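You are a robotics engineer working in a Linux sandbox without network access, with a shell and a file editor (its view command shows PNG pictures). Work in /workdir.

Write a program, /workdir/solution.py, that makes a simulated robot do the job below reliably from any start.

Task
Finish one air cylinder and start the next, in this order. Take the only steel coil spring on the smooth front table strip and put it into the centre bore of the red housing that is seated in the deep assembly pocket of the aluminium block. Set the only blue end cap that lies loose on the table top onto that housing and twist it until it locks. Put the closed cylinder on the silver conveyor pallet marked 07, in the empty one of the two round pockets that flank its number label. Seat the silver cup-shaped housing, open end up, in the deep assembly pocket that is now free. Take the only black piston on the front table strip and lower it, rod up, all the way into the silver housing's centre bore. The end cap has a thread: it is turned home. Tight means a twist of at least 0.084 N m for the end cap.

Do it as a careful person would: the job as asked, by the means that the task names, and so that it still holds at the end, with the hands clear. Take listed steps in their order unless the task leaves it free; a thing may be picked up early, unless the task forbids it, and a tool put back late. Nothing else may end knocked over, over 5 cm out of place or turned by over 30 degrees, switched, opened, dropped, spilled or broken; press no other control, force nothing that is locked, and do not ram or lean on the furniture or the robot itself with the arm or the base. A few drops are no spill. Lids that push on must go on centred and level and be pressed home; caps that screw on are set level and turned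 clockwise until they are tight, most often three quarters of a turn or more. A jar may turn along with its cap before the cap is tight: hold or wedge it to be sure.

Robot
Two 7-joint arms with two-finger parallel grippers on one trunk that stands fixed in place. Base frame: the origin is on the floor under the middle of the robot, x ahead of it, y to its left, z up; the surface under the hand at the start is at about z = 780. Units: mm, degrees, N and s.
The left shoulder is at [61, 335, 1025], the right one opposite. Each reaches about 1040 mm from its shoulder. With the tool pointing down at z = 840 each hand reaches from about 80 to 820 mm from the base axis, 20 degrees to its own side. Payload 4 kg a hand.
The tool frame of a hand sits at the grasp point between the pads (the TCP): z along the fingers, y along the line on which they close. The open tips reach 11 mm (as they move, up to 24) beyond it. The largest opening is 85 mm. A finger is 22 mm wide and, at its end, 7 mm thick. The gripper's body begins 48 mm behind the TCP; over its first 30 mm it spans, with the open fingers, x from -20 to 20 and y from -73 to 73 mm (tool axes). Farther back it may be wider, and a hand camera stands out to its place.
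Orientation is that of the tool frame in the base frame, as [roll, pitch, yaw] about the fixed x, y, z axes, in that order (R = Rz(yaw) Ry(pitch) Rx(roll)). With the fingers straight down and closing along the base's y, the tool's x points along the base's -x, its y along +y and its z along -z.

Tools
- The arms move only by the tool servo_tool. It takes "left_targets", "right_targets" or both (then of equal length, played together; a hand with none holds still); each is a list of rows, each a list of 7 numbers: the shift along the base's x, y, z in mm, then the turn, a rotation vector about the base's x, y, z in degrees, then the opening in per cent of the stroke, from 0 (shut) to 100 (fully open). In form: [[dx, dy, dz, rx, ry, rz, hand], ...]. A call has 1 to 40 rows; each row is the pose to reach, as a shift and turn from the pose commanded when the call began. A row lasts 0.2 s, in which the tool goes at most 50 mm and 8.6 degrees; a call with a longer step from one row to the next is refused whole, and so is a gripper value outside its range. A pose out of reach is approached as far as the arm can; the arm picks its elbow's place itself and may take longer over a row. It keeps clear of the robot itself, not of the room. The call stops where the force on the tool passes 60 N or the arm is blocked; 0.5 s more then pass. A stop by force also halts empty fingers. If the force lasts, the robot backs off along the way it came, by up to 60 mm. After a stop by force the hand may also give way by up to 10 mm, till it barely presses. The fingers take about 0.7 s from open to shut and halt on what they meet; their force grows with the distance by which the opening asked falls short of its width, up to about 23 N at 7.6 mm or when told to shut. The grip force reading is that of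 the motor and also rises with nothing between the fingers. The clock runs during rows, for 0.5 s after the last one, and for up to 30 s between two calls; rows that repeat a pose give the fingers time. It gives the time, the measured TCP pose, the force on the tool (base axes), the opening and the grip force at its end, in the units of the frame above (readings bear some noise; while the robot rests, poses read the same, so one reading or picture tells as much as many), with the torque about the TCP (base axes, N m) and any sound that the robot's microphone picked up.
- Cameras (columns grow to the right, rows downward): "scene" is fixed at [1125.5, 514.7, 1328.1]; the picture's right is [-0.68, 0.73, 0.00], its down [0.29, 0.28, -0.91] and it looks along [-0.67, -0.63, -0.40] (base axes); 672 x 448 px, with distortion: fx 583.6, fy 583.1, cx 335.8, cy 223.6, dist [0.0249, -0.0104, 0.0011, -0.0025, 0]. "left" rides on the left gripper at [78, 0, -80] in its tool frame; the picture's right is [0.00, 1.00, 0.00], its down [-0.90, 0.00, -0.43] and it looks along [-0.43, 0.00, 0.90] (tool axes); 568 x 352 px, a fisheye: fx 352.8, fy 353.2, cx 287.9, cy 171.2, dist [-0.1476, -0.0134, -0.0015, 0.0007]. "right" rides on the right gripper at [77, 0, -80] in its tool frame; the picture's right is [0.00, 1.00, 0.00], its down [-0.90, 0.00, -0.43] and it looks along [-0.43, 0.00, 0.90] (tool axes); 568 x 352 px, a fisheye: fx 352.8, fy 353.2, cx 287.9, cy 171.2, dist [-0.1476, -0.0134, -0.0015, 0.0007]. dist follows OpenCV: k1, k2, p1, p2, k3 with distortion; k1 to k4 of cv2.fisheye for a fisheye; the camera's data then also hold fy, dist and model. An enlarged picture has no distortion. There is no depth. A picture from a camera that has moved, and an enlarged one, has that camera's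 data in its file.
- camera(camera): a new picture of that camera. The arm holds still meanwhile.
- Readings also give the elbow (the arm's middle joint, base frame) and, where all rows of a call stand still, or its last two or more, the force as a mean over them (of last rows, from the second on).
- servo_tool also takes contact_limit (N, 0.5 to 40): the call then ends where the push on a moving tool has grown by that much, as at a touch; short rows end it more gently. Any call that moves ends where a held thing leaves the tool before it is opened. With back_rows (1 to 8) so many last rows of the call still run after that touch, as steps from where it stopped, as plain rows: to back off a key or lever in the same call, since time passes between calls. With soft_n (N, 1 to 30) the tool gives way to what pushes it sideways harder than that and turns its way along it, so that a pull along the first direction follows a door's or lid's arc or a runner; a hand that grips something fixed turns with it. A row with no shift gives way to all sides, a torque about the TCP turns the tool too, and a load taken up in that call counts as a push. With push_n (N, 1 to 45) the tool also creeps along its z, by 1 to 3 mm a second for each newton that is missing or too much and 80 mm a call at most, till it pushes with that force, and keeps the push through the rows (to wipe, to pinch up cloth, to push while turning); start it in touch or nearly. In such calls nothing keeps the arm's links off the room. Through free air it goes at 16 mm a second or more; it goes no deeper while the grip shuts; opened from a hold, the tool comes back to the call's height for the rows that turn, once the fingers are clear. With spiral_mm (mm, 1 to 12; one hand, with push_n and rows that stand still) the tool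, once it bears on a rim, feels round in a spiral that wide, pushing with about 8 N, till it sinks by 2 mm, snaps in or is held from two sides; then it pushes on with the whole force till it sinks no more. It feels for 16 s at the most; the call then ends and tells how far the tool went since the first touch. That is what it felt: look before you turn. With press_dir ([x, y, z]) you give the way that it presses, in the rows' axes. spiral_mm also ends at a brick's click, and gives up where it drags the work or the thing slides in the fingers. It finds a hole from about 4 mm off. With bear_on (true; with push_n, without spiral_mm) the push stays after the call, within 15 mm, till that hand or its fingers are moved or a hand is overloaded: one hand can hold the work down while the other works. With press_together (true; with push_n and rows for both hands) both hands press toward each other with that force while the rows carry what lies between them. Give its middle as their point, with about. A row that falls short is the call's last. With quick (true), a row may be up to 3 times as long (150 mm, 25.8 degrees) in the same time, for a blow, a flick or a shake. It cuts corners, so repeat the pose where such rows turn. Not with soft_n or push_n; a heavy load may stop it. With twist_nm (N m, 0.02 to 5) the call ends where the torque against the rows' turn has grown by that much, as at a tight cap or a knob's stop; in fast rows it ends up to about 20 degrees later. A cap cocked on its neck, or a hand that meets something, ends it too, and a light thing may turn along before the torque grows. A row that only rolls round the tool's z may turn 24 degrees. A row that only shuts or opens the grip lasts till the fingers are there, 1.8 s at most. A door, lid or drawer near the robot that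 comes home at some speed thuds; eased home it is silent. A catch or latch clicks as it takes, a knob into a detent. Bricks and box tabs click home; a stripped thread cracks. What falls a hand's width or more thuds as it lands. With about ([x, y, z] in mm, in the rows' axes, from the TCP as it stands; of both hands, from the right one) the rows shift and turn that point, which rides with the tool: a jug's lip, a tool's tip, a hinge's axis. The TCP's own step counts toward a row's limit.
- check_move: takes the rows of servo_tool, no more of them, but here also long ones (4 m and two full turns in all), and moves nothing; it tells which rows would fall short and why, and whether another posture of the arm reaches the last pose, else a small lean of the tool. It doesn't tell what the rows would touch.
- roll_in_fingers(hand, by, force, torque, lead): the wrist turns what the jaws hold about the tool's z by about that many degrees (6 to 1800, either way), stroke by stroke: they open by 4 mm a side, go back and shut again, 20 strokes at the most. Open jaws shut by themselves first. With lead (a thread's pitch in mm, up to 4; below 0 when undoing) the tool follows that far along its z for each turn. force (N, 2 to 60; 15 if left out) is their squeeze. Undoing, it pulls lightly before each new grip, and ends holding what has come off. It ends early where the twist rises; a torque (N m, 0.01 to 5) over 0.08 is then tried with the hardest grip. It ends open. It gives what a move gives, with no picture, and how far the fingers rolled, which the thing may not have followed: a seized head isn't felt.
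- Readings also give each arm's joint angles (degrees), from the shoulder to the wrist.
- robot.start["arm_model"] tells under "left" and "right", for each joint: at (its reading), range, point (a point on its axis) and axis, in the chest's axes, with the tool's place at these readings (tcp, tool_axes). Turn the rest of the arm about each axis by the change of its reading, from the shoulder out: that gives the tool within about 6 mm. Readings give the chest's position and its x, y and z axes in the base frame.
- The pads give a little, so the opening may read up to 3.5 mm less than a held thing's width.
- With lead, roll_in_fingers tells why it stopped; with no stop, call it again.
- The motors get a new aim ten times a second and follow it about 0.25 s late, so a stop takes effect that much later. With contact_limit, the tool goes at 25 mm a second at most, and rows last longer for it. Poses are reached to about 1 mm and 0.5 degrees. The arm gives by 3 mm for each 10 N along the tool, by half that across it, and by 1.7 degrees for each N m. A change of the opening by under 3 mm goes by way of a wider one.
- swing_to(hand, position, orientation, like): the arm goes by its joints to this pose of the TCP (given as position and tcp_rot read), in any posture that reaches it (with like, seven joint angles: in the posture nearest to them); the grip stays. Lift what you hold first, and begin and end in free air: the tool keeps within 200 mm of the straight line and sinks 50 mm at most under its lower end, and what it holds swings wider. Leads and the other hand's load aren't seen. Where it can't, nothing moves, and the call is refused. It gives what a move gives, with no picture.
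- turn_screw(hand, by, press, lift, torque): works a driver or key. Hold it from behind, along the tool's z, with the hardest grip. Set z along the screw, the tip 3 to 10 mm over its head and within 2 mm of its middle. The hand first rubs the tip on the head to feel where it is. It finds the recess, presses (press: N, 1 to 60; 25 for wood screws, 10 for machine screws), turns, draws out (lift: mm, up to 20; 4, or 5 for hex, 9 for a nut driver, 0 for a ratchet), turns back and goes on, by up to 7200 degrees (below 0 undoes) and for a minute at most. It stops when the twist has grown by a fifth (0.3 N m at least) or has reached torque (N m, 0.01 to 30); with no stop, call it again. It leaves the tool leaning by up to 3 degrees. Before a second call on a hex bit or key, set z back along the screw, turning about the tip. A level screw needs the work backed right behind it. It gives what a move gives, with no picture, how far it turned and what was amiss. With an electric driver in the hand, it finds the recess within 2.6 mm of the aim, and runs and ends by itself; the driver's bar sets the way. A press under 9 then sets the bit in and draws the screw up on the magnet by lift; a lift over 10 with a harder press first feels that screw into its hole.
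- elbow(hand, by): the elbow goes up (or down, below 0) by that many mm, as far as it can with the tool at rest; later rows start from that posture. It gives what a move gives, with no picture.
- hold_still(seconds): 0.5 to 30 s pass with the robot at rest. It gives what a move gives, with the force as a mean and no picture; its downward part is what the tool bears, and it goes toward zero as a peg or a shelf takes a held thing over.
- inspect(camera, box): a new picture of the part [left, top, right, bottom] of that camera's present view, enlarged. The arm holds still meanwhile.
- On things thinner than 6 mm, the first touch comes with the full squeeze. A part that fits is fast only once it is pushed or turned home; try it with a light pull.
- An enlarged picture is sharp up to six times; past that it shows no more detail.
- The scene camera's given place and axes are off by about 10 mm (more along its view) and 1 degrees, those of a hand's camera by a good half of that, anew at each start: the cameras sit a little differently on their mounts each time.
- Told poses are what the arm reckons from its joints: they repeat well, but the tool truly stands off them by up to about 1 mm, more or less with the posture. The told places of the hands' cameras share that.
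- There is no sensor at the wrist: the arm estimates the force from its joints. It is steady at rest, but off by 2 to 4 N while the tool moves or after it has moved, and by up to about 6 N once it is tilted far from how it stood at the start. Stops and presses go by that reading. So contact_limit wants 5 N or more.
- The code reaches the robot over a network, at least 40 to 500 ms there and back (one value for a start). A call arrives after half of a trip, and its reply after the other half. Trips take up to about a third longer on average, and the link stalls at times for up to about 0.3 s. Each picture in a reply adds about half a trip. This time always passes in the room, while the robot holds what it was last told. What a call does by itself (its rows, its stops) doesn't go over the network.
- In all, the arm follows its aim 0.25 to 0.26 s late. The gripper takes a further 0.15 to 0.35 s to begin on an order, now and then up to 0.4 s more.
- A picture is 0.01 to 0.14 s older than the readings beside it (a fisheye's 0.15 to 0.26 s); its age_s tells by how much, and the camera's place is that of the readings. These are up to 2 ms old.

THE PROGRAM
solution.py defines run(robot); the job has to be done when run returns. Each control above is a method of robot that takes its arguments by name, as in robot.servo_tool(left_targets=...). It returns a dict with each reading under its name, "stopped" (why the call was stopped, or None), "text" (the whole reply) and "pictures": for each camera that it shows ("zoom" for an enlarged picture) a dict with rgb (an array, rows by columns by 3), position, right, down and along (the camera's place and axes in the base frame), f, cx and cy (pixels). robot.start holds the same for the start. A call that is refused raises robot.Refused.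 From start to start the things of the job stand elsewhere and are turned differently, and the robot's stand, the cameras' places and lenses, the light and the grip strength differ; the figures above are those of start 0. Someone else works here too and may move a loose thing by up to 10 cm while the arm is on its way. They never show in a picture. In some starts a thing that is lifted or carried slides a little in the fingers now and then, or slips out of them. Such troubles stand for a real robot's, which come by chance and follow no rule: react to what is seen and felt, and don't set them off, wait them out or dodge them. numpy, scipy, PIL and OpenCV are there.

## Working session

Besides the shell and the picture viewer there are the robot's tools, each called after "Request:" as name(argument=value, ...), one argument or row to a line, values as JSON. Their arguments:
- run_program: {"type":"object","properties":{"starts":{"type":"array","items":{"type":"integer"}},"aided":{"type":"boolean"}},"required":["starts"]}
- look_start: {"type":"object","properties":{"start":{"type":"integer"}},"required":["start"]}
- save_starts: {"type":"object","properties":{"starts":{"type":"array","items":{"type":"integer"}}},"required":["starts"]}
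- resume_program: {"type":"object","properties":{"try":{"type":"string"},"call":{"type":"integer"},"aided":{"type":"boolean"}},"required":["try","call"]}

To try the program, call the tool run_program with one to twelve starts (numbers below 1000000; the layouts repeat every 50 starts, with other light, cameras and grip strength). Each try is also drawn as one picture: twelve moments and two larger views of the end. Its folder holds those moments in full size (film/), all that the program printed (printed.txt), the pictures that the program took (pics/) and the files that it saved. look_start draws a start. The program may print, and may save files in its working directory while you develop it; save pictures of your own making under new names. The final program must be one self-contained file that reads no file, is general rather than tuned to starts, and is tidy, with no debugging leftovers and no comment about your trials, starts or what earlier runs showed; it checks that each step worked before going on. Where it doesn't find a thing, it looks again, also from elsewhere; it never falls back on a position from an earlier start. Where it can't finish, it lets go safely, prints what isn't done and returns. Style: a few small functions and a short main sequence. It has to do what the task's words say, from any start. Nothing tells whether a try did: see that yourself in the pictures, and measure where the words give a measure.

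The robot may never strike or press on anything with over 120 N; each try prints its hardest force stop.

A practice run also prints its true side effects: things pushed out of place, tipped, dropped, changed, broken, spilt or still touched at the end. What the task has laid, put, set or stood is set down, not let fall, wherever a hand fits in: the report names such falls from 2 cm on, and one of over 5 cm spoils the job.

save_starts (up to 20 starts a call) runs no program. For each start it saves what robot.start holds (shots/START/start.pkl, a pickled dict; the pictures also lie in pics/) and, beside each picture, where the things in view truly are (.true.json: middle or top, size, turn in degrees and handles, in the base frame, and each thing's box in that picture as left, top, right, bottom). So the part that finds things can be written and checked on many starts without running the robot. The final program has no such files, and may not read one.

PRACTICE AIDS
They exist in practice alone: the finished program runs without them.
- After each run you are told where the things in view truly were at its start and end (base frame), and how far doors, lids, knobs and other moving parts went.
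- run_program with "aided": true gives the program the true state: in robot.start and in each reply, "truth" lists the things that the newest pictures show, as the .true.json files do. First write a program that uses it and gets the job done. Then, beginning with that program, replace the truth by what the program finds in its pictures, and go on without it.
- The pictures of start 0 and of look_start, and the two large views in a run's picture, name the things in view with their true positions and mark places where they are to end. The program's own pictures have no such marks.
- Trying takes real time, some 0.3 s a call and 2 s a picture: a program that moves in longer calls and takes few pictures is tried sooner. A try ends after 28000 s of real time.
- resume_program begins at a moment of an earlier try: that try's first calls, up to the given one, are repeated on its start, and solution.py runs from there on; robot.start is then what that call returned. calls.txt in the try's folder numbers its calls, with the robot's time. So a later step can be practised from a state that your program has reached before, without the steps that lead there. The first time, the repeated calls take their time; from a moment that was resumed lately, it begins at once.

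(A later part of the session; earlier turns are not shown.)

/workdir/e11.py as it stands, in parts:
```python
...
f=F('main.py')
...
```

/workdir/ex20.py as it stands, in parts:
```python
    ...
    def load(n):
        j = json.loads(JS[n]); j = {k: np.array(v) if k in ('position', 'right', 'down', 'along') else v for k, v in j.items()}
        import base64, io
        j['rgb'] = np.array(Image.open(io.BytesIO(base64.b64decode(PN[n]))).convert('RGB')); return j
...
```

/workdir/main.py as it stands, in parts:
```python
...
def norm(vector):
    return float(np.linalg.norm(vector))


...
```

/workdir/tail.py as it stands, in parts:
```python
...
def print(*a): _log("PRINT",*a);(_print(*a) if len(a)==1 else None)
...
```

Request:
save_starts(
  starts=[5060,5061,5062,5063,5064,5065,5066,5067,5068,5069,5070,5071,5072,5073,5074,5075,5076,5077,5078,5079],
)

```text
shots/5060: start.pkl, pics/000_scene.true.json, pics/000_right.true.json, pics/000_left.true.json
shots/5061: start.pkl, pics/000_scene.true.json, pics/000_right.true.json, pics/000_left.true.json
shots/5062: start.pkl, pics/000_scene.true.json, pics/000_right.true.json, pics/000_left.true.json
shots/5063: start.pkl, pics/000_scene.true.json, pics/000_right.true.json, pics/000_left.true.json
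shots/5064: start.pkl, pics/000_scene.true.json, pics/000_right.true.json, pics/000_left.true.json
shots/5065: start.pkl, pics/000_scene.true.json, pics/000_right.true.json, pics/000_left.true.json
shots/5066: start.pkl, pics/000_scene.true.json, pics/000_right.true.json, pics/000_left.true.json
shots/5067: start.pkl, pics/000_scene.true.json, pics/000_right.true.json, pics/000_left.true.json
shots/5068: start.pkl, pics/000_scene.true.json, pics/000_right.true.json, pics/000_left.true.json
shots/5069: start.pkl, pics/000_scene.true.json, pics/000_right.true.json, pics/000_left.true.json
shots/5070: start.pkl, pics/000_scene.true.json, pics/000_right.true.json, pics/000_left.true.json
shots/5071: start.pkl, pics/000_scene.true.json, pics/000_right.true.json, pics/000_left.true.json
shots/5072: start.pkl, pics/000_scene.true.json, pics/000_right.true.json, pics/000_left.true.json
shots/5073: start.pkl, pics/000_scene.true.json, pics/000_right.true.json, pics/000_left.true.json
shots/5074: start.pkl, pics/000_scene.true.json, pics/000_right.true.json, pics/000_left.true.json
shots/5075: start.pkl, pics/000_scene.true.json, pics/000_right.true.json, pics/000_left.true.json
shots/5076: start.pkl, pics/000_scene.true.json, pics/000_right.true.json, pics/000_left.true.json
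shots/5077: start.pkl, pics/000_scene.true.json, pics/000_right.true.json, pics/000_left.true.json
shots/5078: start.pkl, pics/000_scene.true.json, pics/000_right.true.json, pics/000_left.true.json
shots/5079: start.pkl, pics/000_scene.true.json, pics/000_right.true.json, pics/000_left.true.json
```

Request:
save_starts(
  starts=[5080,5081,5082,5083,5084,5085,5086,5087,5088,5089,5090,5091,5092,5093,5094,5095,5096,5097,5098,5099],
)

```text
shots/5080: start.pkl, pics/000_scene.true.json, pics/000_right.true.json, pics/000_left.true.json
shots/5081: start.pkl, pics/000_scene.true.json, pics/000_right.true.json, pics/000_left.true.json
shots/5082: start.pkl, pics/000_scene.true.json, pics/000_right.true.json, pics/000_left.true.json
shots/5083: start.pkl, pics/000_scene.true.json, pics/000_right.true.json, pics/000_left.true.json
shots/5084: start.pkl, pics/000_scene.true.json, pics/000_right.true.json, pics/000_left.true.json
shots/5085: start.pkl, pics/000_scene.true.json, pics/000_right.true.json, pics/000_left.true.json
shots/5086: start.pkl, pics/000_scene.true.json, pics/000_right.true.json, pics/000_left.true.json
shots/5087: start.pkl, pics/000_scene.true.json, pics/000_right.true.json, pics/000_left.true.json
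shots/5088: start.pkl, pics/000_scene.true.json, pics/000_right.true.json, pics/000_left.true.json
shots/5089: start.pkl, pics/000_scene.true.json, pics/000_right.true.json, pics/000_left.true.json
shots/5090: start.pkl, pics/000_scene.true.json, pics/000_right.true.json, pics/000_left.true.json
shots/5091: start.pkl, pics/000_scene.true.json, pics/000_right.true.json, pics/000_left.true.json
shots/5092: start.pkl, pics/000_scene.true.json, pics/000_right.true.json, pics/000_left.true.json
shots/5093: start.pkl, pics/000_scene.true.json, pics/000_right.true.json, pics/000_left.true.json
shots/5094: start.pkl, pics/000_scene.true.json, pics/000_right.true.json, pics/000_left.true.json
shots/5095: start.pkl, pics/000_scene.true.json, pics/000_right.true.json, pics/000_left.true.json
shots/5096: start.pkl, pics/000_scene.true.json, pics/000_right.true.json, pics/000_left.true.json
shots/5097: start.pkl, pics/000_scene.true.json, pics/000_right.true.json, pics/000_left.true.json
shots/5098: start.pkl, pics/000_scene.true.json, pics/000_right.true.json, pics/000_left.true.json
shots/5099: start.pkl, pics/000_scene.true.json, pics/000_right.true.json, pics/000_left.true.json
```

```bash
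cd /workdir && python - <<'E'
import pickle,glob,numpy as np
D={int(f.split('/')[1]):pickle.load(open(f,'rb')) for f in glob.glob('shots/*/start.pkl')}
ran=[n for n in D if n<60]
for k in('left','right'):
    J={n:np.array(s[k+'_joint angles']) for n,s in D.items()}
    far=sorted(((min(np.linalg.norm(J[n]-J[m]) for m in ran),n) for n in D),reverse=True)[:7]
    for d,n in far: print(k,n,round(d),np.round(D[n][k+'_position']).astype(int).tolist(),np.round(D[n][k+'_tcp_rot']).astype(int).tolist(),J[n].round().astype(int).tolist())
E
```

```text
left 249 24 [459, 24, 1203] [-180, 0, 180] [32, 31, -13, 36, 7, 114, 139]
left 5042 24 [373, 52, 1160] [180, 0, -180] [54, 14, 17, 69, -4, 97, 143]
left 5078 15 [459, 25, 1193] [180, 0, 180] [37, 30, -1, 39, 1, 111, 142]
left 299 15 [458, 42, 1192] [180, 0, 180] [35, 28, -2, 43, 1, 109, 144]
left 5087 10 [433, 154, 1130] [-180, 0, 180] [5, 16, -28, 75, 7, 91, 148]
left 5046 10 [372, 57, 1159] [180, 0, 180] [46, 14, 6, 70, -2, 96, 140]
left 5053 10 [363, 99, 1216] [-180, 0, -180] [29, 11, -12, 63, 2, 106, 141]
right 5071 303 [441, -403, 1161] [-180, 0, -180] [38, 16, 68, 76, -15, 98, -152]
right 5028 299 [335, -315, 1187] [180, 0, -180] [-97, -22, -62, 84, -20, 106, -149]
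right 5016 46 [360, -286, 1152] [-180, 0, -180] [119, -35, 62, 90, 32, 106, 127]
right 103 42 [378, -262, 1130] [-180, 0, -180] [123, -31, 71, 91, 30, 99, 130]
right 5009 37 [377, -264, 1178] [-180, 0, 180] [123, -28, 70, 82, 28, 106, 133]
right 5046 36 [426, -339, 1130] [-180, 0, 180] [119, -34, 78, 85, 34, 101, 143]
right 5095 36 [381, -259, 1130] [180, 0, 180] [122, -28, 74, 91, 27, 97, 134]
```

```bash
cd /workdir && cmp main.py solution.py && wc -l solution.py && sed -n 1,330p solution.py
```

```text
974 solution.py
"""Closes one air cylinder, sets it on pallet 07 and starts the next one.

Every part and every seat is round, so each is found by its circular edges in a hand camera's
picture. The hands lean forward, which lengthens their reach and turns their cameras downward.
Units: mm, degrees, N.
"""
from collections import namedtuple
from contextlib import suppress
from itertools import product

import cv2
import numpy as np
from scipy.ndimage import maximum_filter
from scipy.optimize import least_squares, minimize
from scipy.spatial.transform import Rotation

UP = np.array([0.0, 0.0, 1.0])
TABLE = 780.0
CRUISE = TABLE + 125.0            # height of the TCP that clears the fittings on the table
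FITTINGS = 290.0                  # they stand this far in front of the block; then the smooth strip begins
STROKE = 85.0
CARRY = 60.0                      # mm/s
CAMERA = np.array([77.0, 0.0, -80.0])     # in the tool frame
WRIST = np.array([0.0, 0.0, -309.5])
UPPER_ARM, FOREARM = 421.0, 314.0
WRIST_RANGE = (305.0, 715.0)      # from the shoulder
POSTURE = [0, 30, 0, 80, 0, 70, 0]        # joint angles with the elbow up and the wrist in mid-range
SWERVES = [0, 30, -30, 60, -60, 90, -90, 15, -15, 45, -45, 75, -75]       # of a hand that needs room
WIND_UP = 1.7                     # degrees that the arm gives for each N m
TIGHT = 0.09                      # N m

# A ring is an edge: (radius, height over the thing's top, +1 / -1 / 0 where the tone
# rises / falls / changes either way outward). A fit counts from the quality `least` on.
Shape = namedtuple("Shape", "tone rings least")
RED_RIM = Shape("red", [(20.0, -0.5, -1), (16.55, -0.5, 1), (12.22, -1.9, -1), (10.22, -1.9, 1)], 0.5)
SILVER_RIM = Shape("grey", [(20.0, -0.5, 0), (19.5, 0.0, 0), (17.05, 0.0, 0), (16.55, -0.5, 0),
                            (12.22, -1.9, 0), (11.85, -1.5, 0), (10.65, -1.5, 0), (10.22, -1.9, 0)], 0.4)
BLUE_DISC = Shape("blue", [(20.0, -0.5, -1), (4.46, -0.5, 1)], 0.6)
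BLACK_DISC = Shape("grey", [(9.7, -18.0, 1)], 0.48)
COILS = Shape("grey", [(7.5, -1, 0), (6.6, -1, 0), (7.5, -8, 0), (6.6, -8, 0), (6.6, -16, 0)], 0.33)
SPECK = Shape("texture", [(10.0, -8.0, -1)], 0.0)
POCKET = Shape("grey", [(21.25, 0.0, 1), (20.75, -0.5, 1)], 0.5)

# far, near: its looks from high up and from close by; tone: what tells it from the clutter
# width, bite: where the pads grip it when it stands, and how far down
# waist, tilts: how far under its top they grip it when it has fallen, and the hand's leans to right it
# rise, release: its top over its seat when it is home, and when it is let go
# body: its outline as cylinders (radius, lower end, upper end), from the bottom up
Part = namedtuple("Part", "name far near tone height width bite waist tilts rise release body")
SPRING = Part("spring", SPECK, COILS, "colour", 17.0, 15.0, 11.0, 8.5, (-18, 60), -1.0, 12.5,
              [(7.05, z, z) for z in np.linspace(-16.5, -0.5, 6)])
CAP = Part("end cap", BLUE_DISC, BLUE_DISC, "hue", 8.0, 40.0, 7.0, 2.0, (-26, 74), 4.3, 4.3,
           [(4.6, -5, -5), (13.0, -8, -8), (16.0, -8, -4), (20.0, -4, 0), (4.6, -1, -1)])
CYLINDER = Part("closed cylinder", BLUE_DISC, BLUE_DISC, "hue", 29.3, 40.0, 13.5, 12.0, (-18, 60), 25.3, 25.3,
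                [(20.0, -29.3, -4), (20.0, -4, 0), (4.6, -1, -1)])
HOUSING = Part("silver housing", SILVER_RIM, SILVER_RIM, "colour", 25.0, 40.0, 10.0, 9.0, (-18, 60), 12.0, 12.0,
               [(20.0, -25, 0), (16.8, 0, 0), (12.0, -1.5, -1.5), (10.4, -1.5, -1.5)])
PISTON = Part("piston", BLACK_DISC, BLACK_DISC, "colour", 21.0, 8.0, 10.0, 3.5, (0, 66), -1.0, 11.5,
              [(9.7, -21, -17.5), (4.0, -17.5, 0)])

POCKETS_BY_LABEL = [(59.5, 13.5, 0.0), (-59.5, 13.5, 0.0)]
# Places to look down on: for a part in the base frame; for a lost one from the block and from the pallet's pocket.
OVER_STRIP = [(430, -130), (430, -300), (430, 0), (300, -130), (300, -300), (600, -130), (600, -300)]
OVER_FITTINGS = [(720, -220), (720, -100), (600, -220)]
OVER_TABLE = [(-490, 110), (-410, 75), (-290, 75), (-170, 75), (-50, 75),
              (-50, -75), (-170, -75), (-290, -75), (-400, -260), (-410, -75)]
OVER_PALLET = [(-70, -50), (-70, 50), (0, 0)]

Fit = namedtuple("Fit", "centre quality")
Grip = namedtuple("Grip", "pos rot width")
Pose = namedtuple("Pose", "centre axis score quality")
Seat = namedtuple("Seat", "arm shape centre rot gate")
# Where a lost part is looked for: a free spot to stand it up on, and how the area looked before.
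Area = namedtuple("Area", "arm stations spot heading views", defaults=[None])


class Failed(Exception):
    """The job can't go on."""


class Mishap(Failed):
    """One attempt went wrong; another may work."""


def norm(vector):
    return float(np.linalg.norm(vector))


def blur(image, sigma):
    return cv2.GaussianBlur(image, (0, 0), sigma)


def spin(angle):
    return Rotation.from_euler("z", angle, degrees=True)


def lean(heading, tilt):
    """The hand points down and by `tilt` toward `heading`, with its camera on top."""
    return Rotation.from_euler("xyz", [180, -tilt, heading], degrees=True)


def grid(centre, half, step, axes=np.eye(3)):
    ticks = np.arange(-half, half + step / 2, step)
    return centre + ticks[:, None, None] * axes[:, 0] + ticks[None, :, None] * axes[:, 1]


def heading_of(vector):
    return np.degrees(np.arctan2(vector[1], vector[0]))


def slant_of(vector):
    return np.degrees(np.arctan2(norm(vector[:2]), vector[2]))


def apart(first, second):
    return np.degrees((first * second.inv()).magnitude())


def at_least(point, height):
    return np.array([*point[:2], max(point[2], height)])


def peaks(votes, places, least=-1.0):
    """The (votes, place) pairs of the local maxima, best first."""
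    peak = (votes == maximum_filter(votes, 25)) & (votes > least)
    return sorted(zip(votes[peak], places[peak]), key=lambda pair: -pair[0])


def girth(part):
    return 2 * max(radius for radius, *_ in part.body)


def extent(part, axis, direction):
    """The part's size along that direction."""
    along = min(abs(axis @ direction), 1.0)
    return along * part.height + np.sqrt(1 - along ** 2) * girth(part)


def tip_reach(opening):
    """How far the pads reach beyond the TCP."""
    return 24.3 - 55.5 * (1 - np.sqrt(1 - (opening / 114.3 - 0.094) ** 2))


# ---------------------------------------------------------------- pictures

class View:
    """A picture and its camera; `mount` (shift, turn) corrects the camera's told pose."""

    def __init__(self, data, mount):
        self.data = data
        told = np.stack([data["right"], data["down"], data["along"]], axis=1)
        self.eye = data["position"] + told @ mount[:3]
        self.axes = told @ Rotation.from_rotvec(mount[3:], degrees=True).as_matrix()
        self.focal = np.array([data["f"], data.get("fy", data["f"])])
        self.middle = np.array([data["cx"], data["cy"]])
        self.angles = np.linspace(0.0, 1.25, 2000)
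        if data.get("model") == "fisheye":
            self.radii = self.angles * np.polyval([*data["dist"][::-1], 1.0], self.angles ** 2)
        else:
            self.radii = np.tan(self.angles)

    def pixels(self, points):
        local = (points - self.eye) @ self.axes
        aside = np.hypot(local[..., 0], local[..., 1]) + 1e-9
        radius = np.interp(np.arctan2(aside, local[..., 2]), self.angles, self.radii)
        return self.middle + self.focal * local[..., :2] * (radius / aside)[..., None]

    def ray(self, pixel):
        flat = (pixel - self.middle) / self.focal
        angle = np.interp(norm(flat), self.radii, self.angles)
        return self.axes @ [*(flat / (norm(flat) + 1e-9) * np.sin(angle)), np.cos(angle)]

    def scale(self, point):
        """Pixels to the mm at that point."""
        return self.focal[0] / norm(point - self.eye)

    def tone(self, name):
        red, green, blue = np.moveaxis(self.data["rgb"].astype(np.float32), -1, 0)
        grey = (red + green + blue) / 3
        if name in ("colour", "hue"):
            logs = np.log(np.dstack([red, green, blue]) + 20)
            return logs if name == "colour" else logs - logs.mean(axis=2, keepdims=True)
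        if name == "texture":
            return 20 * blur(np.minimum(abs(blur(grey, 0.7) - blur(grey, 1.5)), 3), 2.5)
        return {"grey": grey, "red": red - green, "blue": blue - red}[name]

    def sample(self, image, points):
        at = self.pixels(points).astype(np.float32)
        return cv2.remap(image, at[..., 0], at[..., 1], cv2.INTER_LINEAR, borderMode=cv2.BORDER_REPLICATE)


def ring_peaks(view, shape, centre, reach, step):
    """The (score, place) pairs, best first, where the edges round a place match the shape."""
    margin = int(shape.rings[0][0] / step) + 3
    half = (int(reach / step) + margin) * step
    offset = np.mgrid[-margin:margin + 1, -margin:margin + 1]
    distance = np.hypot(*offset) + 1e-9
    outward = (offset[0] + 1j * offset[1]) / distance
    image = blur(view.tone(shape.tone), 0.9 * step * view.scale(centre))
    votes = 0.0
    for radius, rise, sign in shape.rings:
        gx, gy = np.gradient(view.sample(image, grid(centre + rise * UP, half, step)))
        size = np.hypot(gx, gy) + 1e-6
        order = 1 if sign else 2
        field = ((gx + 1j * gy) / size) ** order * size / (size + 2 * np.median(size) + 0.3)
        weight = np.exp(-0.5 * ((distance - radius / step) / 0.7) ** 2)
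        kernel = outward ** order * weight / weight.sum() * (sign or 1) / len(shape.rings)
        for part in (np.real, np.imag):
            votes = votes + cv2.filter2D(np.float32(part(field)), -1, np.float32(part(kernel)))
    inner = np.s_[margin:-margin, margin:-margin]
    return peaks(votes[inner], grid(centre, half, step)[inner])


def fit_rings(view, shape, guess, reach=10.0, depth=0.0):
    """Fits the level shape within `reach` of the guess and `depth` of its height."""
    seeds = [ring_peaks(view, shape, guess + rise * UP, reach, 0.25)[0]
             for rise in np.linspace(-depth, depth, 2 * int(depth / 5) + 3)[1:-1]]
    start = max(seeds, key=lambda seed: seed[0])[1]
    sight = (view.eye - start) / (view.eye - start)[2]
    spokes = spin(np.arange(0, 360, 2.4)[:, None]).apply([1.0, 0.0, 0.0])
    radius, rise, sign = np.array(shape.rings).T[:, :, None]
    edge = radius[..., None] * spokes + rise[..., None] * UP
    ways = np.array([[1.0, 0.0, 0.0], [0.0, 1.0, 0.0], 5 * sight])[:3 if depth else 2]

    def contrast(centre, across):
        return view.sample(image, centre + edge + across) - view.sample(image, centre + edge - across)

    def cost(centre):
        step = contrast(centre, width * spokes)
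        return -np.mean(np.where(sign, sign * step, abs(step)) / np.sqrt(abs(step) + 3))

    best = start
    for width in (0.3, 0.1, 0.1):
        image = blur(view.tone(shape.tone), 0.8 * width * view.scale(start))
        best = min((best + (start[2] - best[2] + d) * sight for d in np.arange(-depth, depth + 0.1, 0.25)), key=cost)
        options = {"initial_simplex": width * np.eye(len(ways) + 1, len(ways), -1), "xatol": 0.005, "fatol": 1.0}
        best += minimize(lambda q: cost(best + q @ ways), 0 * ways[:, 0], method="Nelder-Mead", options=options).x @ ways
    step, stray = contrast(best, width * spokes), contrast(best, width * np.cross(UP, spokes))
    agree = np.where(sign, sign * step, abs(step) - abs(stray))
    return Fit(best, np.mean(agree / (abs(step) + abs(stray) + 1.5)))


def find_pad(view, arm, side):
    """Matches the outline of one black finger pad: (picture, pixel, the place that it shows)."""
    end = tip_reach(arm.width)
    edge = [(6 + 5 * np.cos(a), end - 5 + 5 * np.sin(a)) for a in np.linspace(0, np.pi / 2, 7)]
    corners = [(way * x, side * (arm.width / 2 + y), z)
               for x, z in edge + [(11.0, end - 37.0)] for way in (1, -1) for y in (0.0, 1.6)]
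    place = arm.pos + arm.rot.apply([0.0, side * arm.width / 2, end - 5.0])
    outline = view.pixels(arm.pos + arm.rot.apply(corners)) - view.pixels(place)
    anchor = np.ceil(-outline.min(axis=0)).astype(int) + 2
    mask = np.zeros(np.ceil(outline.max(axis=0) + anchor + 3).astype(int)[::-1] * 4, np.uint8)
    cv2.fillConvexPoly(mask, cv2.convexHull(np.round((outline + anchor) * 4 + 1.5).astype(np.int32)), 255)
    mask = cv2.resize(mask, None, fx=0.25, fy=0.25, interpolation=cv2.INTER_AREA).astype(np.float32)
    bend = cv2.Laplacian(blur(np.log(view.tone("grey") + 40), 1.5), cv2.CV_32F)
    score = cv2.filter2D(bend, -1, mask, anchor=tuple(map(int, anchor)), borderType=cv2.BORDER_CONSTANT)
    return view.data, np.array(cv2.minMaxLoc(score)[3], float), place


def solve_mount(pads, sightings=(), landmark=np.zeros(3)):
    """The camera's mount, and a landmark's place, from the pads and sightings of that landmark."""
    def misfit(q):
        errors = [q[3:6] * 0.1, (q[6:] - landmark) * 0.01]
        for data, pixel, place in [*pads, *[(*sighting, q[6:]) for sighting in sightings]]:
            view = View(data, q[:6])
            errors.append(np.cross(view.ray(pixel), place - view.eye))
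        return np.concatenate(errors)

    return np.split(least_squares(misfit, [0.0] * 6 + list(landmark)).x, [6])


def draw_label(step):
    """The label of pallet 07, with `step` mm to the pixel; it reads along the first index."""
    label = np.full((130, 500), 255, np.uint8)
    arrow = np.array([(0, -22), (30, -22), (30, -50), (70, 0), (30, 50), (30, 22), (0, 22)])
    cv2.fillPoly(label, [arrow + (tail, 65) for tail in (20, 100, 330, 410)], 0)
    cv2.ellipse(label, (214, 65), (22, 37), 0, 0, 360, 0, 15)
    cv2.polylines(label, [np.array([(260, 29), (306, 29), (284, 68), (275, 102)])], False, 0, 15)
    return cv2.resize(np.float32(label[::-1].T), None, fx=0.1 / step, fy=0.1 / step, interpolation=cv2.INTER_AREA)


def match_label(view, guess, half, step, turns, rises):
    """The best match of that label: its middle, its turn and the likeness of its worse digit."""
    image, label, matches = view.tone("grey"), draw_label(step), []
    sight = (view.eye - guess) / (view.eye - guess)[2]
    digits = [np.s_[int(first / step):int((first + 7) / step)] for first in (18, 25)]
    for turn, rise in product(turns, rises):
        places = grid(guess + rise * sight, half, step, spin(turn).as_matrix())
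        plan = view.sample(image, places)
        _, score, _, (j, i) = cv2.minMaxLoc(cv2.matchTemplate(plan, label, cv2.TM_CCOEFF_NORMED))
        box = np.s_[i:i + label.shape[0], j:j + label.shape[1]]
        likeness = min(cv2.matchTemplate(plan[box][d], label[d], cv2.TM_CCOEFF_NORMED).item() for d in digits)
        matches.append((score, places[box].mean(axis=(0, 1)), turn, likeness))
    return max(matches, key=lambda match: match[0])[1:]


def novelty(before, after, part):
    """Brings out the patches of the part's size that differ from an earlier picture from the same place."""
    flow = cv2.calcOpticalFlowFarneback(after.tone("grey"), before.tone("grey"), None, 0.5, 3, 61, 3, 5, 1.1, 0)
    source = flow + np.dstack(np.indices(flow.shape[:2], np.float32)[::-1])
    old, new = (blur(tone, 0.8) - blur(tone, girth(part) / 6) for tone in (before.tone(part.tone), after.tone(part.tone)))
    old = cv2.remap(old, source, None, cv2.INTER_CUBIC, borderMode=cv2.BORDER_REPLICATE)
    change = blur(np.sum((new - old) ** 2, axis=2), 1.5)
    share = change / (change + 0.15 * blur(np.sum(old ** 2, axis=2), 1.5) + 4 * np.median(change) + 0.0005)
    return blur(share, girth(part) / 3) - blur(share, 2 * girth(part))


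def new_places(befores, afters, centre, part):
    """The (score, place) pairs, best first, where the views agree that something new lies."""
    places = np.stack([grid(centre + rise * UP, 340, 2.0) for rise in range(5, 70, 10)])
    votes, weights = np.zeros(places.shape[:3]), 0.3
    for before, after in zip(befores, afters):
        image = novelty(before, after, part)
        down, across = np.indices(image.shape) / np.reshape(image.shape, (2, 1, 1))
        fingers = (down > 0.64) & (abs(across - 0.5) > 0.2)
        focus = cv2.createHanningWindow(image.shape[::-1], cv2.CV_32F) * ~fingers
        seen = np.stack([after.sample(np.dstack([image * focus, focus]), level) for level in places])
        votes, weights = votes + seen[..., 0], weights + seen[..., 1]
    return peaks(votes / weights, places, 0.25)


def edges(image):
    """At each pixel the cosine and sine of twice the edge's angle, times its strength, and that strength."""
    gy, gx = np.gradient(np.atleast_3d(blur(image, 0.8)), axis=(0, 1))
    return np.dstack([np.sum(g, axis=2) for g in (gx * gx - gy * gy, 2 * gx * gy, gx * gx + gy * gy)])


def sketch(view, part, centre, axis, shrink, half):
    """A line drawing of the part in that pose, round the middle of a square picture."""
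    side = np.cross(axis, np.eye(3)[np.argmin(abs(axis))])
```

```bash
cd /workdir && sed -n 330,680p solution.py
```

```text
    side = np.cross(axis, np.eye(3)[np.argmin(abs(axis))])
    spokes = Rotation.from_rotvec(np.arange(0, 360, 10)[:, None] * axis, degrees=True).apply(side / norm(side))
    canvas = np.zeros((2 * half + 1, 2 * half + 1), np.uint8)
    way = 1 if axis @ (view.eye - centre) > 0 else -1
    for radius, *ends in part.body[::way]:
        rings = centre + radius * spokes + (np.array(ends)[::way, None, None] + part.height / 2) * axis
        rings = np.int32(16 * ((view.pixels(rings) - view.pixels(centre)) * shrink + half))
        hull = rings[1] if ends[0] == ends[1] else cv2.convexHull(rings.reshape(-1, 2))
        if ends[0] != ends[1]:
            cv2.fillConvexPoly(canvas, hull, 0, shift=4)
        cv2.polylines(canvas, [hull, rings[1]], True, 255, 1, cv2.LINE_AA, shift=4)
    return np.float32(canvas) / 255


def match_poses(views, part, guess, axes, reach, step):
    """For each axis the place within `reach` where the part's outline fits the views; best first."""
    ticks = np.arange(-reach, reach + step / 2, step)
    places = np.concatenate([grid(guess + rise * UP, reach, step) for rise in ticks])
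    half = int(np.hypot(girth(part), part.height) / 2 / step) + 5
    levels, poses = [], []
    for view in views:
        shrink, field = 1 / (step * view.scale(guess)), blur(edges(view.tone(part.tone)), 1.2)
        field = cv2.resize(field[..., :2] / (field[..., 2:] + 3e-4), None, None, shrink, shrink, cv2.INTER_AREA)
        field = cv2.copyMakeBorder(field, half, half, half, half, cv2.BORDER_CONSTANT)
        levels.append((view, shrink, field, np.float32((view.pixels(places) + 0.5) * shrink - 0.5)))
    for axis in axes:
        votes, length = 0.0, 0.0
        for view, shrink, field, pixels in levels:
            drawn = edges(sketch(view, part, guess, axis, shrink, half))
            votes = votes + cv2.remap(cv2.matchTemplate(field, drawn[..., :2], cv2.TM_CCORR), pixels, None, cv2.INTER_LINEAR)
            length += np.hypot(drawn[..., 0], drawn[..., 1]).sum()
        poses.append(Pose(places.reshape(-1, 3)[votes.argmax()], axis, votes.max() - 0.2 * length, votes.max() / length))
    return sorted(poses, key=lambda pose: -pose.score)


def directions(count):
    """So many unit vectors, spread evenly over all directions."""
    z = np.linspace(1, -1, count)
    return spin(137.508 * np.arange(count)[:, None]).apply(np.stack([np.sqrt(1 - z ** 2), 0 * z, z], axis=1))


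def fit_pose(views, part, guess):
    """The middle and the axis of a part, from coarse to fine; only a wide one can lie upside down."""
    step = np.sqrt(girth(part)) / 4.5
    axes = [axis for axis in directions(300) if part.width > 30 or slant_of(axis) < 125]
    poses = match_poses(views, part, guess, axes, 12 + girth(part) / 2, step)
    for count, keep in ((2000, 6), (15000, 1)):
        axes, step = directions(count), step / 1.7
        poses = [match_poses(views, part, pose.centre, axes[np.argsort(axes @ pose.axis)[-20:]], 6 * step, step)[0]
                 for pose in poses[:keep]]
        poses.sort(key=lambda pose: -pose.score)
    return poses[0]


# ---------------------------------------------------------------- arms

class Arm:
    """One arm: `aim` and `aim_rot` are its commanded pose, `pos` and `rot` the measured one."""

    def __init__(self, robot, side, tilt):
        self.robot, self.side, self.tilt = robot, side, tilt
        self.sign = 1 if side == "left" else -1
        self.shoulder = np.array([61.0, 335.0 * self.sign, 1025.0])
        self.home = np.array([500.0, 420.0 * self.sign, 1080.0])
        self.mount, self.pads, self.other = np.zeros(6), [], None
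        self.holding, self.parked = False, False
        self.read(robot.start)
        self.aim, self.aim_rot, self.opening = self.pos, self.rot, STROKE
        self.first_pos, self.first_rot = self.pos, self.rot

    def read(self, reply):
        self.pos = np.array(reply[self.side + "_position"])
        self.rot = Rotation.from_euler("xyz", reply[self.side + "_tcp_rot"], degrees=True)
        self.force = np.array(reply[self.side + "_contact_force"])
        self.moment = np.array(reply[self.side + "_moment"])
        self.width, self.joints = reply[self.side + "_grip_width"], reply[self.side + "_joint angles"]

    def play(self, shifts, turns, **options):
        """Runs these rows and tells why they stopped, if they did."""
        rows = [[*map(float, s), *map(float, t), self.opening / STROKE * 100] for s, t in zip(shifts, turns)]
        reply = self.robot.servo_tool(**{self.side + "_targets": rows}, **options)
        self.read(reply)
        self.aim = self.aim + shifts[-1]
        self.aim_rot = Rotation.from_rotvec(turns[-1], degrees=True) * self.aim_rot
        stopped = reply["stopped"] or ("out of reach" if "out of reach" in reply["text"] else "")
        if stopped:
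            self.aim, self.aim_rot = self.pos, self.rot
        return stopped.split(";")[0]

    def move(self, pos, rot=None, speed=150.0, rest=1):
        """A move that starts and ends gently; it is straight unless the wrist comes too near the shoulder."""
        rot = self.aim_rot if rot is None else rot
        shift, turn = pos - self.aim, (rot * self.aim_rot.inv()).as_rotvec(degrees=True)
        if not rest and norm(shift) + norm(turn) < 0.01:
            return
        count = int(norm(shift) / (0.2 * speed) + norm(turn) / 5.4) + 1
        shares = (1 - np.cos(np.pi * np.minimum(np.arange(1, count + rest + 1) / count, 1)))[:, None] / 2
        rots = Rotation.from_rotvec(shares * turn, degrees=True) * self.aim_rot
        places = self.aim + shares * shift
        wrists = places + rots.apply(WRIST) - self.shoulder
        places += wrists * np.maximum((WRIST_RANGE[0] - 25) / np.linalg.norm(wrists, axis=1, keepdims=True) - 1, 0)
        for rows in np.array_split(range(len(places)), len(places) // 40 + 1):
            stopped = self.play(places[rows] - self.aim, (rots[rows] * self.aim_rot.inv()).as_rotvec(degrees=True))
            if "left the tool" in stopped and not self.holding:
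                return self.move(pos, rot, speed, rest)
            if stopped:
                raise Mishap(stopped)

    def lower(self, drop):
        """Goes down slowly, and tells whether it got there without a touch."""
        count = min(int(drop / 4) + 1, 40)
        return not self.play(np.linspace(0, -drop * UP, count + 1)[1:], np.zeros((count, 3)), contact_limit=8.0)

    def cruise(self, pos, rot, speed=150.0):
        """Goes there, over the fittings unless it is close by; wide turns pass the wrist's mid-range."""
        self.parked = False
        turning = apart(self.aim_rot, rot) > 30
        if turning or norm((pos - self.aim)[:2]) > 100:
            self.move(at_least(self.aim, CRUISE), speed=speed, rest=0)
            middle = self.neutral(self.aim, 0.0 if self.reaches(self.aim, self.neutral(self.aim)) else 25.0)
            if turning and apart(self.aim_rot, middle) + apart(rot, middle) > 160:
                self.move(self.aim, middle, rest=0)
            self.move(at_least(pos, CRUISE), rot, speed, rest=0)
        self.move(pos, rot, speed, rest=2)

    def travel(self, pos, rot, speed=150.0):
        """Cruises there once the other arm is away; if stopped or flipped over, an empty hand starts anew."""
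        self.other.park()
        if not self.holding:
            with suppress(Mishap):
                self.cruise(pos, rot, speed)
                if self.joints[1] > 0 and abs(self.joints[4]) < 120:
                    return
            self.park()
        self.cruise(pos, rot, speed)

    def reset(self, posture):
        """Takes up that posture where the hand is; after it the commanded pose is known exactly."""
        self.aim, self.aim_rot = self.pos, self.rot
        with suppress(self.robot.Refused):
            self.read(self.robot.swing_to(hand=self.side, position=self.pos.tolist(), like=list(posture),
                                          orientation=self.rot.as_euler("xyz", degrees=True).tolist()))

    def orbit(self, centre, angle):
        """Turns the hand by a few degrees about the upright line through `centre`."""
        stopped = self.play([spin(angle).apply(self.aim - centre) + centre - self.aim], [angle * UP])
        if stopped:
            raise Mishap(stopped)

    def grip(self, opening):
        self.opening, self.holding = float(opening), False
        self.move(self.aim, rest=3)
        self.holding = self.width > opening + 3

    def neutral(self, pos, tilt=0.0):
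        """The lean at that place in which the wrist can turn equally far both ways."""
        return lean(heading_of(pos - self.shoulder) - 20 * self.sign, tilt)

    def reaches(self, pos, rot):
        span = norm(pos + rot.apply(WRIST) - self.shoulder)
        return WRIST_RANGE[0] < span < WRIST_RANGE[1] and apart(rot, self.neutral(pos)) < 155

    def descends(self, pos, rot):
        """Whether the hand can come straight down to that pose."""
        return self.reaches(pos, rot) and self.reaches(at_least(pos + 50 * UP, CRUISE), rot)

    def bend(self, pos, rot):
        """The angle between hand and forearm; where it is small, the wrist may flip over."""
        wrist = pos + rot.apply(WRIST) - self.shoulder
        corner = np.arccos((FOREARM ** 2 + wrist @ wrist - UPPER_ARM ** 2) / (2 * FOREARM * norm(wrist)))
        forearm = lean(heading_of(wrist), 180 - slant_of(wrist) - np.degrees(corner))
        return slant_of((forearm.inv() * rot).apply(UP))

    def stance(self, point, swerve=0.0):
        """A lean of the hand in which it can look at the point and grip there, if possible with a bent wrist."""
        leans = [lean(heading_of(point - self.shoulder) + swerve + turn, self.tilt)
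                 for turn in (*range(0, -121, -10), *range(10, 71, 10))]
        leans = [rot for rot in leans if self.reaches(point + 15 * UP, rot) and self.reaches(self.viewpoint(point, rot), rot)]
        if not leans:
            raise Mishap(f"the {self.side} arm doesn't reach {point.round()}")
        return max(leans, key=lambda rot: min(self.bend(point + 15 * UP, rot), 18))

    def viewpoint(self, point, rot, height=170.0):
        """Where the TCP stands when the camera sees the point just ahead of a held part."""
        sight = rot.apply([-0.38, 0.0, 0.92])
        return point + sight * height / sight[2] - rot.apply(CAMERA)

    def look(self):
        return View(self.robot.camera(camera=self.side)["pictures"][self.side], self.mount)

    def zoom(self, point, radius):
        first = View(self.robot.start["pictures"][self.side], self.mount)
        point = self.first_pos + (self.first_rot * self.rot.inv()).apply(point - self.pos)
        size = np.array(first.data["rgb"].shape[1::-1])
        half = min(radius * first.scale(point), size[1] / 2)
        middle = np.clip(first.pixels(point), half, size - half)
        box = [int(v) for v in (*(middle - half), *(middle + half))]
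        return View(self.robot.inspect(camera=self.side, box=box)["pictures"]["zoom"], self.mount)

    def unfold(self):
        """Turns the hand, by the outer side, until its camera is in front; at a joint's end it changes posture."""
        for _ in range(3):
            with suppress(Mishap):
                self.move(np.array([420.0, 240.0 * self.sign, 1130.0]), lean(-90 * self.sign, 0))
                break
            self.reset(POSTURE)
        self.park()

    def park(self):
        """Makes room for the other arm."""
        if self.parked:
            return
        with suppress(Mishap):
            self.move(at_least(self.aim, CRUISE), rest=0)
            self.move(at_least((self.aim + self.home) / 2, self.home[2]), rest=0)
            self.cruise(self.home, lean(0, 0))
        self.reset(POSTURE)
        self.parked = True


# ---------------------------------------------------------------- finding things

def find_mount(arm):
    """Finds where the camera sits from the open pads, seen against the table until two looks agree."""
    for x, y in ((450, -170), (400, -200), (480, -140), (420, -130), (470, -230), (380, -160)):
        arm.travel(np.array([x, y, CRUISE]), lean(-45 if arm.sign > 0 else -20, 25))
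        before = arm.mount
        pictures = {side: arm.zoom(arm.pos + arm.rot.apply([0, side * 42, 5]), 24).data for side in (1, -1)}
        for _ in range(3):
            arm.pads = [find_pad(View(data, arm.mount), arm, side) for side, data in pictures.items()]
            arm.mount = solve_mount(arm.pads)[0]
        if norm(arm.mount - before) < 0.6:
            return
        if norm(arm.mount[3:]) > 2 or norm(arm.mount[:3]) > 25:
            arm.mount = np.zeros(6)
    raise Failed(f"the {arm.side} camera doesn't show the finger pads")


def triangulate(seat):
    """Sights the seat from several sides, which gives its place and the rest of the camera's mount."""
    arm, sightings = seat.arm, []
    for height, offset in ((240, (0, 0, 0)), (180, (-50, 45, 0)), (180, (-50, -45, 0)), (160, (0, 0, 0))):
        arm.move(arm.viewpoint(seat.centre + offset, seat.rot, height), seat.rot, rest=2)
        view = arm.zoom(seat.centre, 28)
        fit = fit_rings(view, seat.shape, seat.centre, reach=6.0, depth=4.0)
        if fit.quality > seat.shape.least:
            sightings.append((view.data, view.pixels(fit.centre)))
    arm.mount, centre = solve_mount(arm.pads, sightings, seat.centre)
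    return measure_seat(seat._replace(centre=centre))


def measure(arm, shape, guess, rot, depth=0.0):
    """The middle of a round thing's top as seen from close by, or None if it isn't there."""
    for _ in range(3):
        arm.travel(arm.viewpoint(guess, rot), rot)
        fit = fit_rings(arm.zoom(guess, shape.rings[0][0] + 10), shape, guess, depth=depth)
        if fit.quality < shape.least:
            break
        if norm((fit.centre - guess)[:2]) < 4:
            return fit.centre
        guess = np.array([*fit.centre[:2], guess[2]])
    return None


def measure_seat(seat):
    """The seat as it is seen now; if a held part hides it, as it was seen before."""
    centre = measure(seat.arm, seat.shape, seat.centre, seat.rot, 4.0)
    return seat if centre is None else seat._replace(centre=centre)


def search(arm, far, near, stations, depth=0.0):
    """Looks round one station after another for a thing whose top is at about the station's height."""
    for station in np.array(stations, float):
        rot = arm.stance(station)
        arm.travel(arm.viewpoint(station, rot, 280.0), rot)
        for _, place in ring_peaks(arm.look(), far, station, 200.0, 1.0)[:3]:
            fit = fit_rings(arm.zoom(place, near.rings[0][0] + 20), near, place, depth=depth)
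            if fit.quality > 0.6 * near.least:
                top = measure(arm, near, fit.centre, arm.stance(place), depth)
                if top is not None:
                    return top
                arm.travel(arm.viewpoint(station, rot, 280.0), rot)
    return None


def find_red_housing(arm):
    stations = [(x, y, TABLE + 50) for x, y in ((730, -160), (730, -320), (700, 0), (550, -160))]
    top = search(arm, RED_RIM, RED_RIM, stations, depth=10.0)
    if top is None:
        raise Failed("no red housing is to be seen in the block")
    gate = np.array([top[0] - FITTINGS, top[1] - 10, TABLE + 30])
    return triangulate(Seat(arm, RED_RIM, top, arm.stance(top), gate))


def find_pallet_pocket(arm):
    """Reads the pallet's label and gives the empty one of the two pockets beside it."""
    rot = lean(-20, 35)
    for station in ((730, 230), (850, 230), (730, 380), (580, 230)):
        guess = np.array([*station, TABLE + 150])
        arm.travel(arm.viewpoint(guess, rot, 270.0), rot)
        label, turn, _ = match_label(arm.look(), guess, 200, 1.0, range(0, 360, 10), (-30, 0, 30))
        label, turn, likeness = match_label(arm.zoom(label, 40), label, 40, 0.25,
                                            range(turn - 6, turn + 7, 2), range(-24, 25, 4))
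        if likeness < 0.8:
            continue
        for place in label + spin(turn).apply(POCKETS_BY_LABEL):
            view = arm.zoom(place, 36)
            fit = fit_rings(view, POCKET, place, depth=10.0)
            colour = view.sample(view.tone("red"), grid(place, 20, 1.0))
            if fit.quality > POCKET.least and colour.mean() < 15:
                gate = fit.centre + [-40, -70, 24]
                return triangulate(Seat(arm, POCKET, fit.centre, arm.stance(fit.centre, -25.0), gate))
    raise Failed("no empty pocket is to be seen beside a label 07")


def lay_out(arm, origin, offsets, spot, heading):
    """The area that is seen from stations at these offsets."""
    return Area(arm, [origin + [x, y, 0.0] for x, y in offsets], origin + [*spot, 0.0], heading)


def look_over(area):
    """A picture from above each station."""
    arm, views = area.arm, []
    for station in area.stations:
        rot = arm.stance(station)
        arm.opening = STROKE
        arm.travel(arm.viewpoint(station, rot, 270.0), rot)
        views.append(arm.look())
    return views


def examine(arm, part, place):
    """The pose in which the part best fits what is at that place, seen from above and from all round."""
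    rot, views = arm.stance(place), []
    ring = spin(heading_of(place - arm.shoulder) + np.arange(0, 360, 72)[:, None]).apply([-80.0, 0.0, 0.0])
    for offset in (np.zeros(3), *ring):
        eye = arm.viewpoint(place + offset, rot, 200.0)
        if arm.reaches(eye, rot):
            arm.travel(eye, rot)
            views.append(arm.zoom(place, girth(part) + 20))
    return fit_pose(views, part, place)


def suspects(part, areas, origin):
    """Examines what is new in these areas, and the place where the part stood: (novelty, area, pose)."""
    for area in areas[::-1]:
        news = new_places(area.views, look_over(area), np.mean(area.stations, axis=0), part)[:4]
        news = [(0.35 if norm((place - origin)[:2]) < 15 + girth(part) / 2 else score, place)
                for score, place in news + [(0.0, origin)] * (area is areas[0])]
        for score, place in sorted(news, key=lambda pair: -pair[0]):
            with suppress(Mishap):
```

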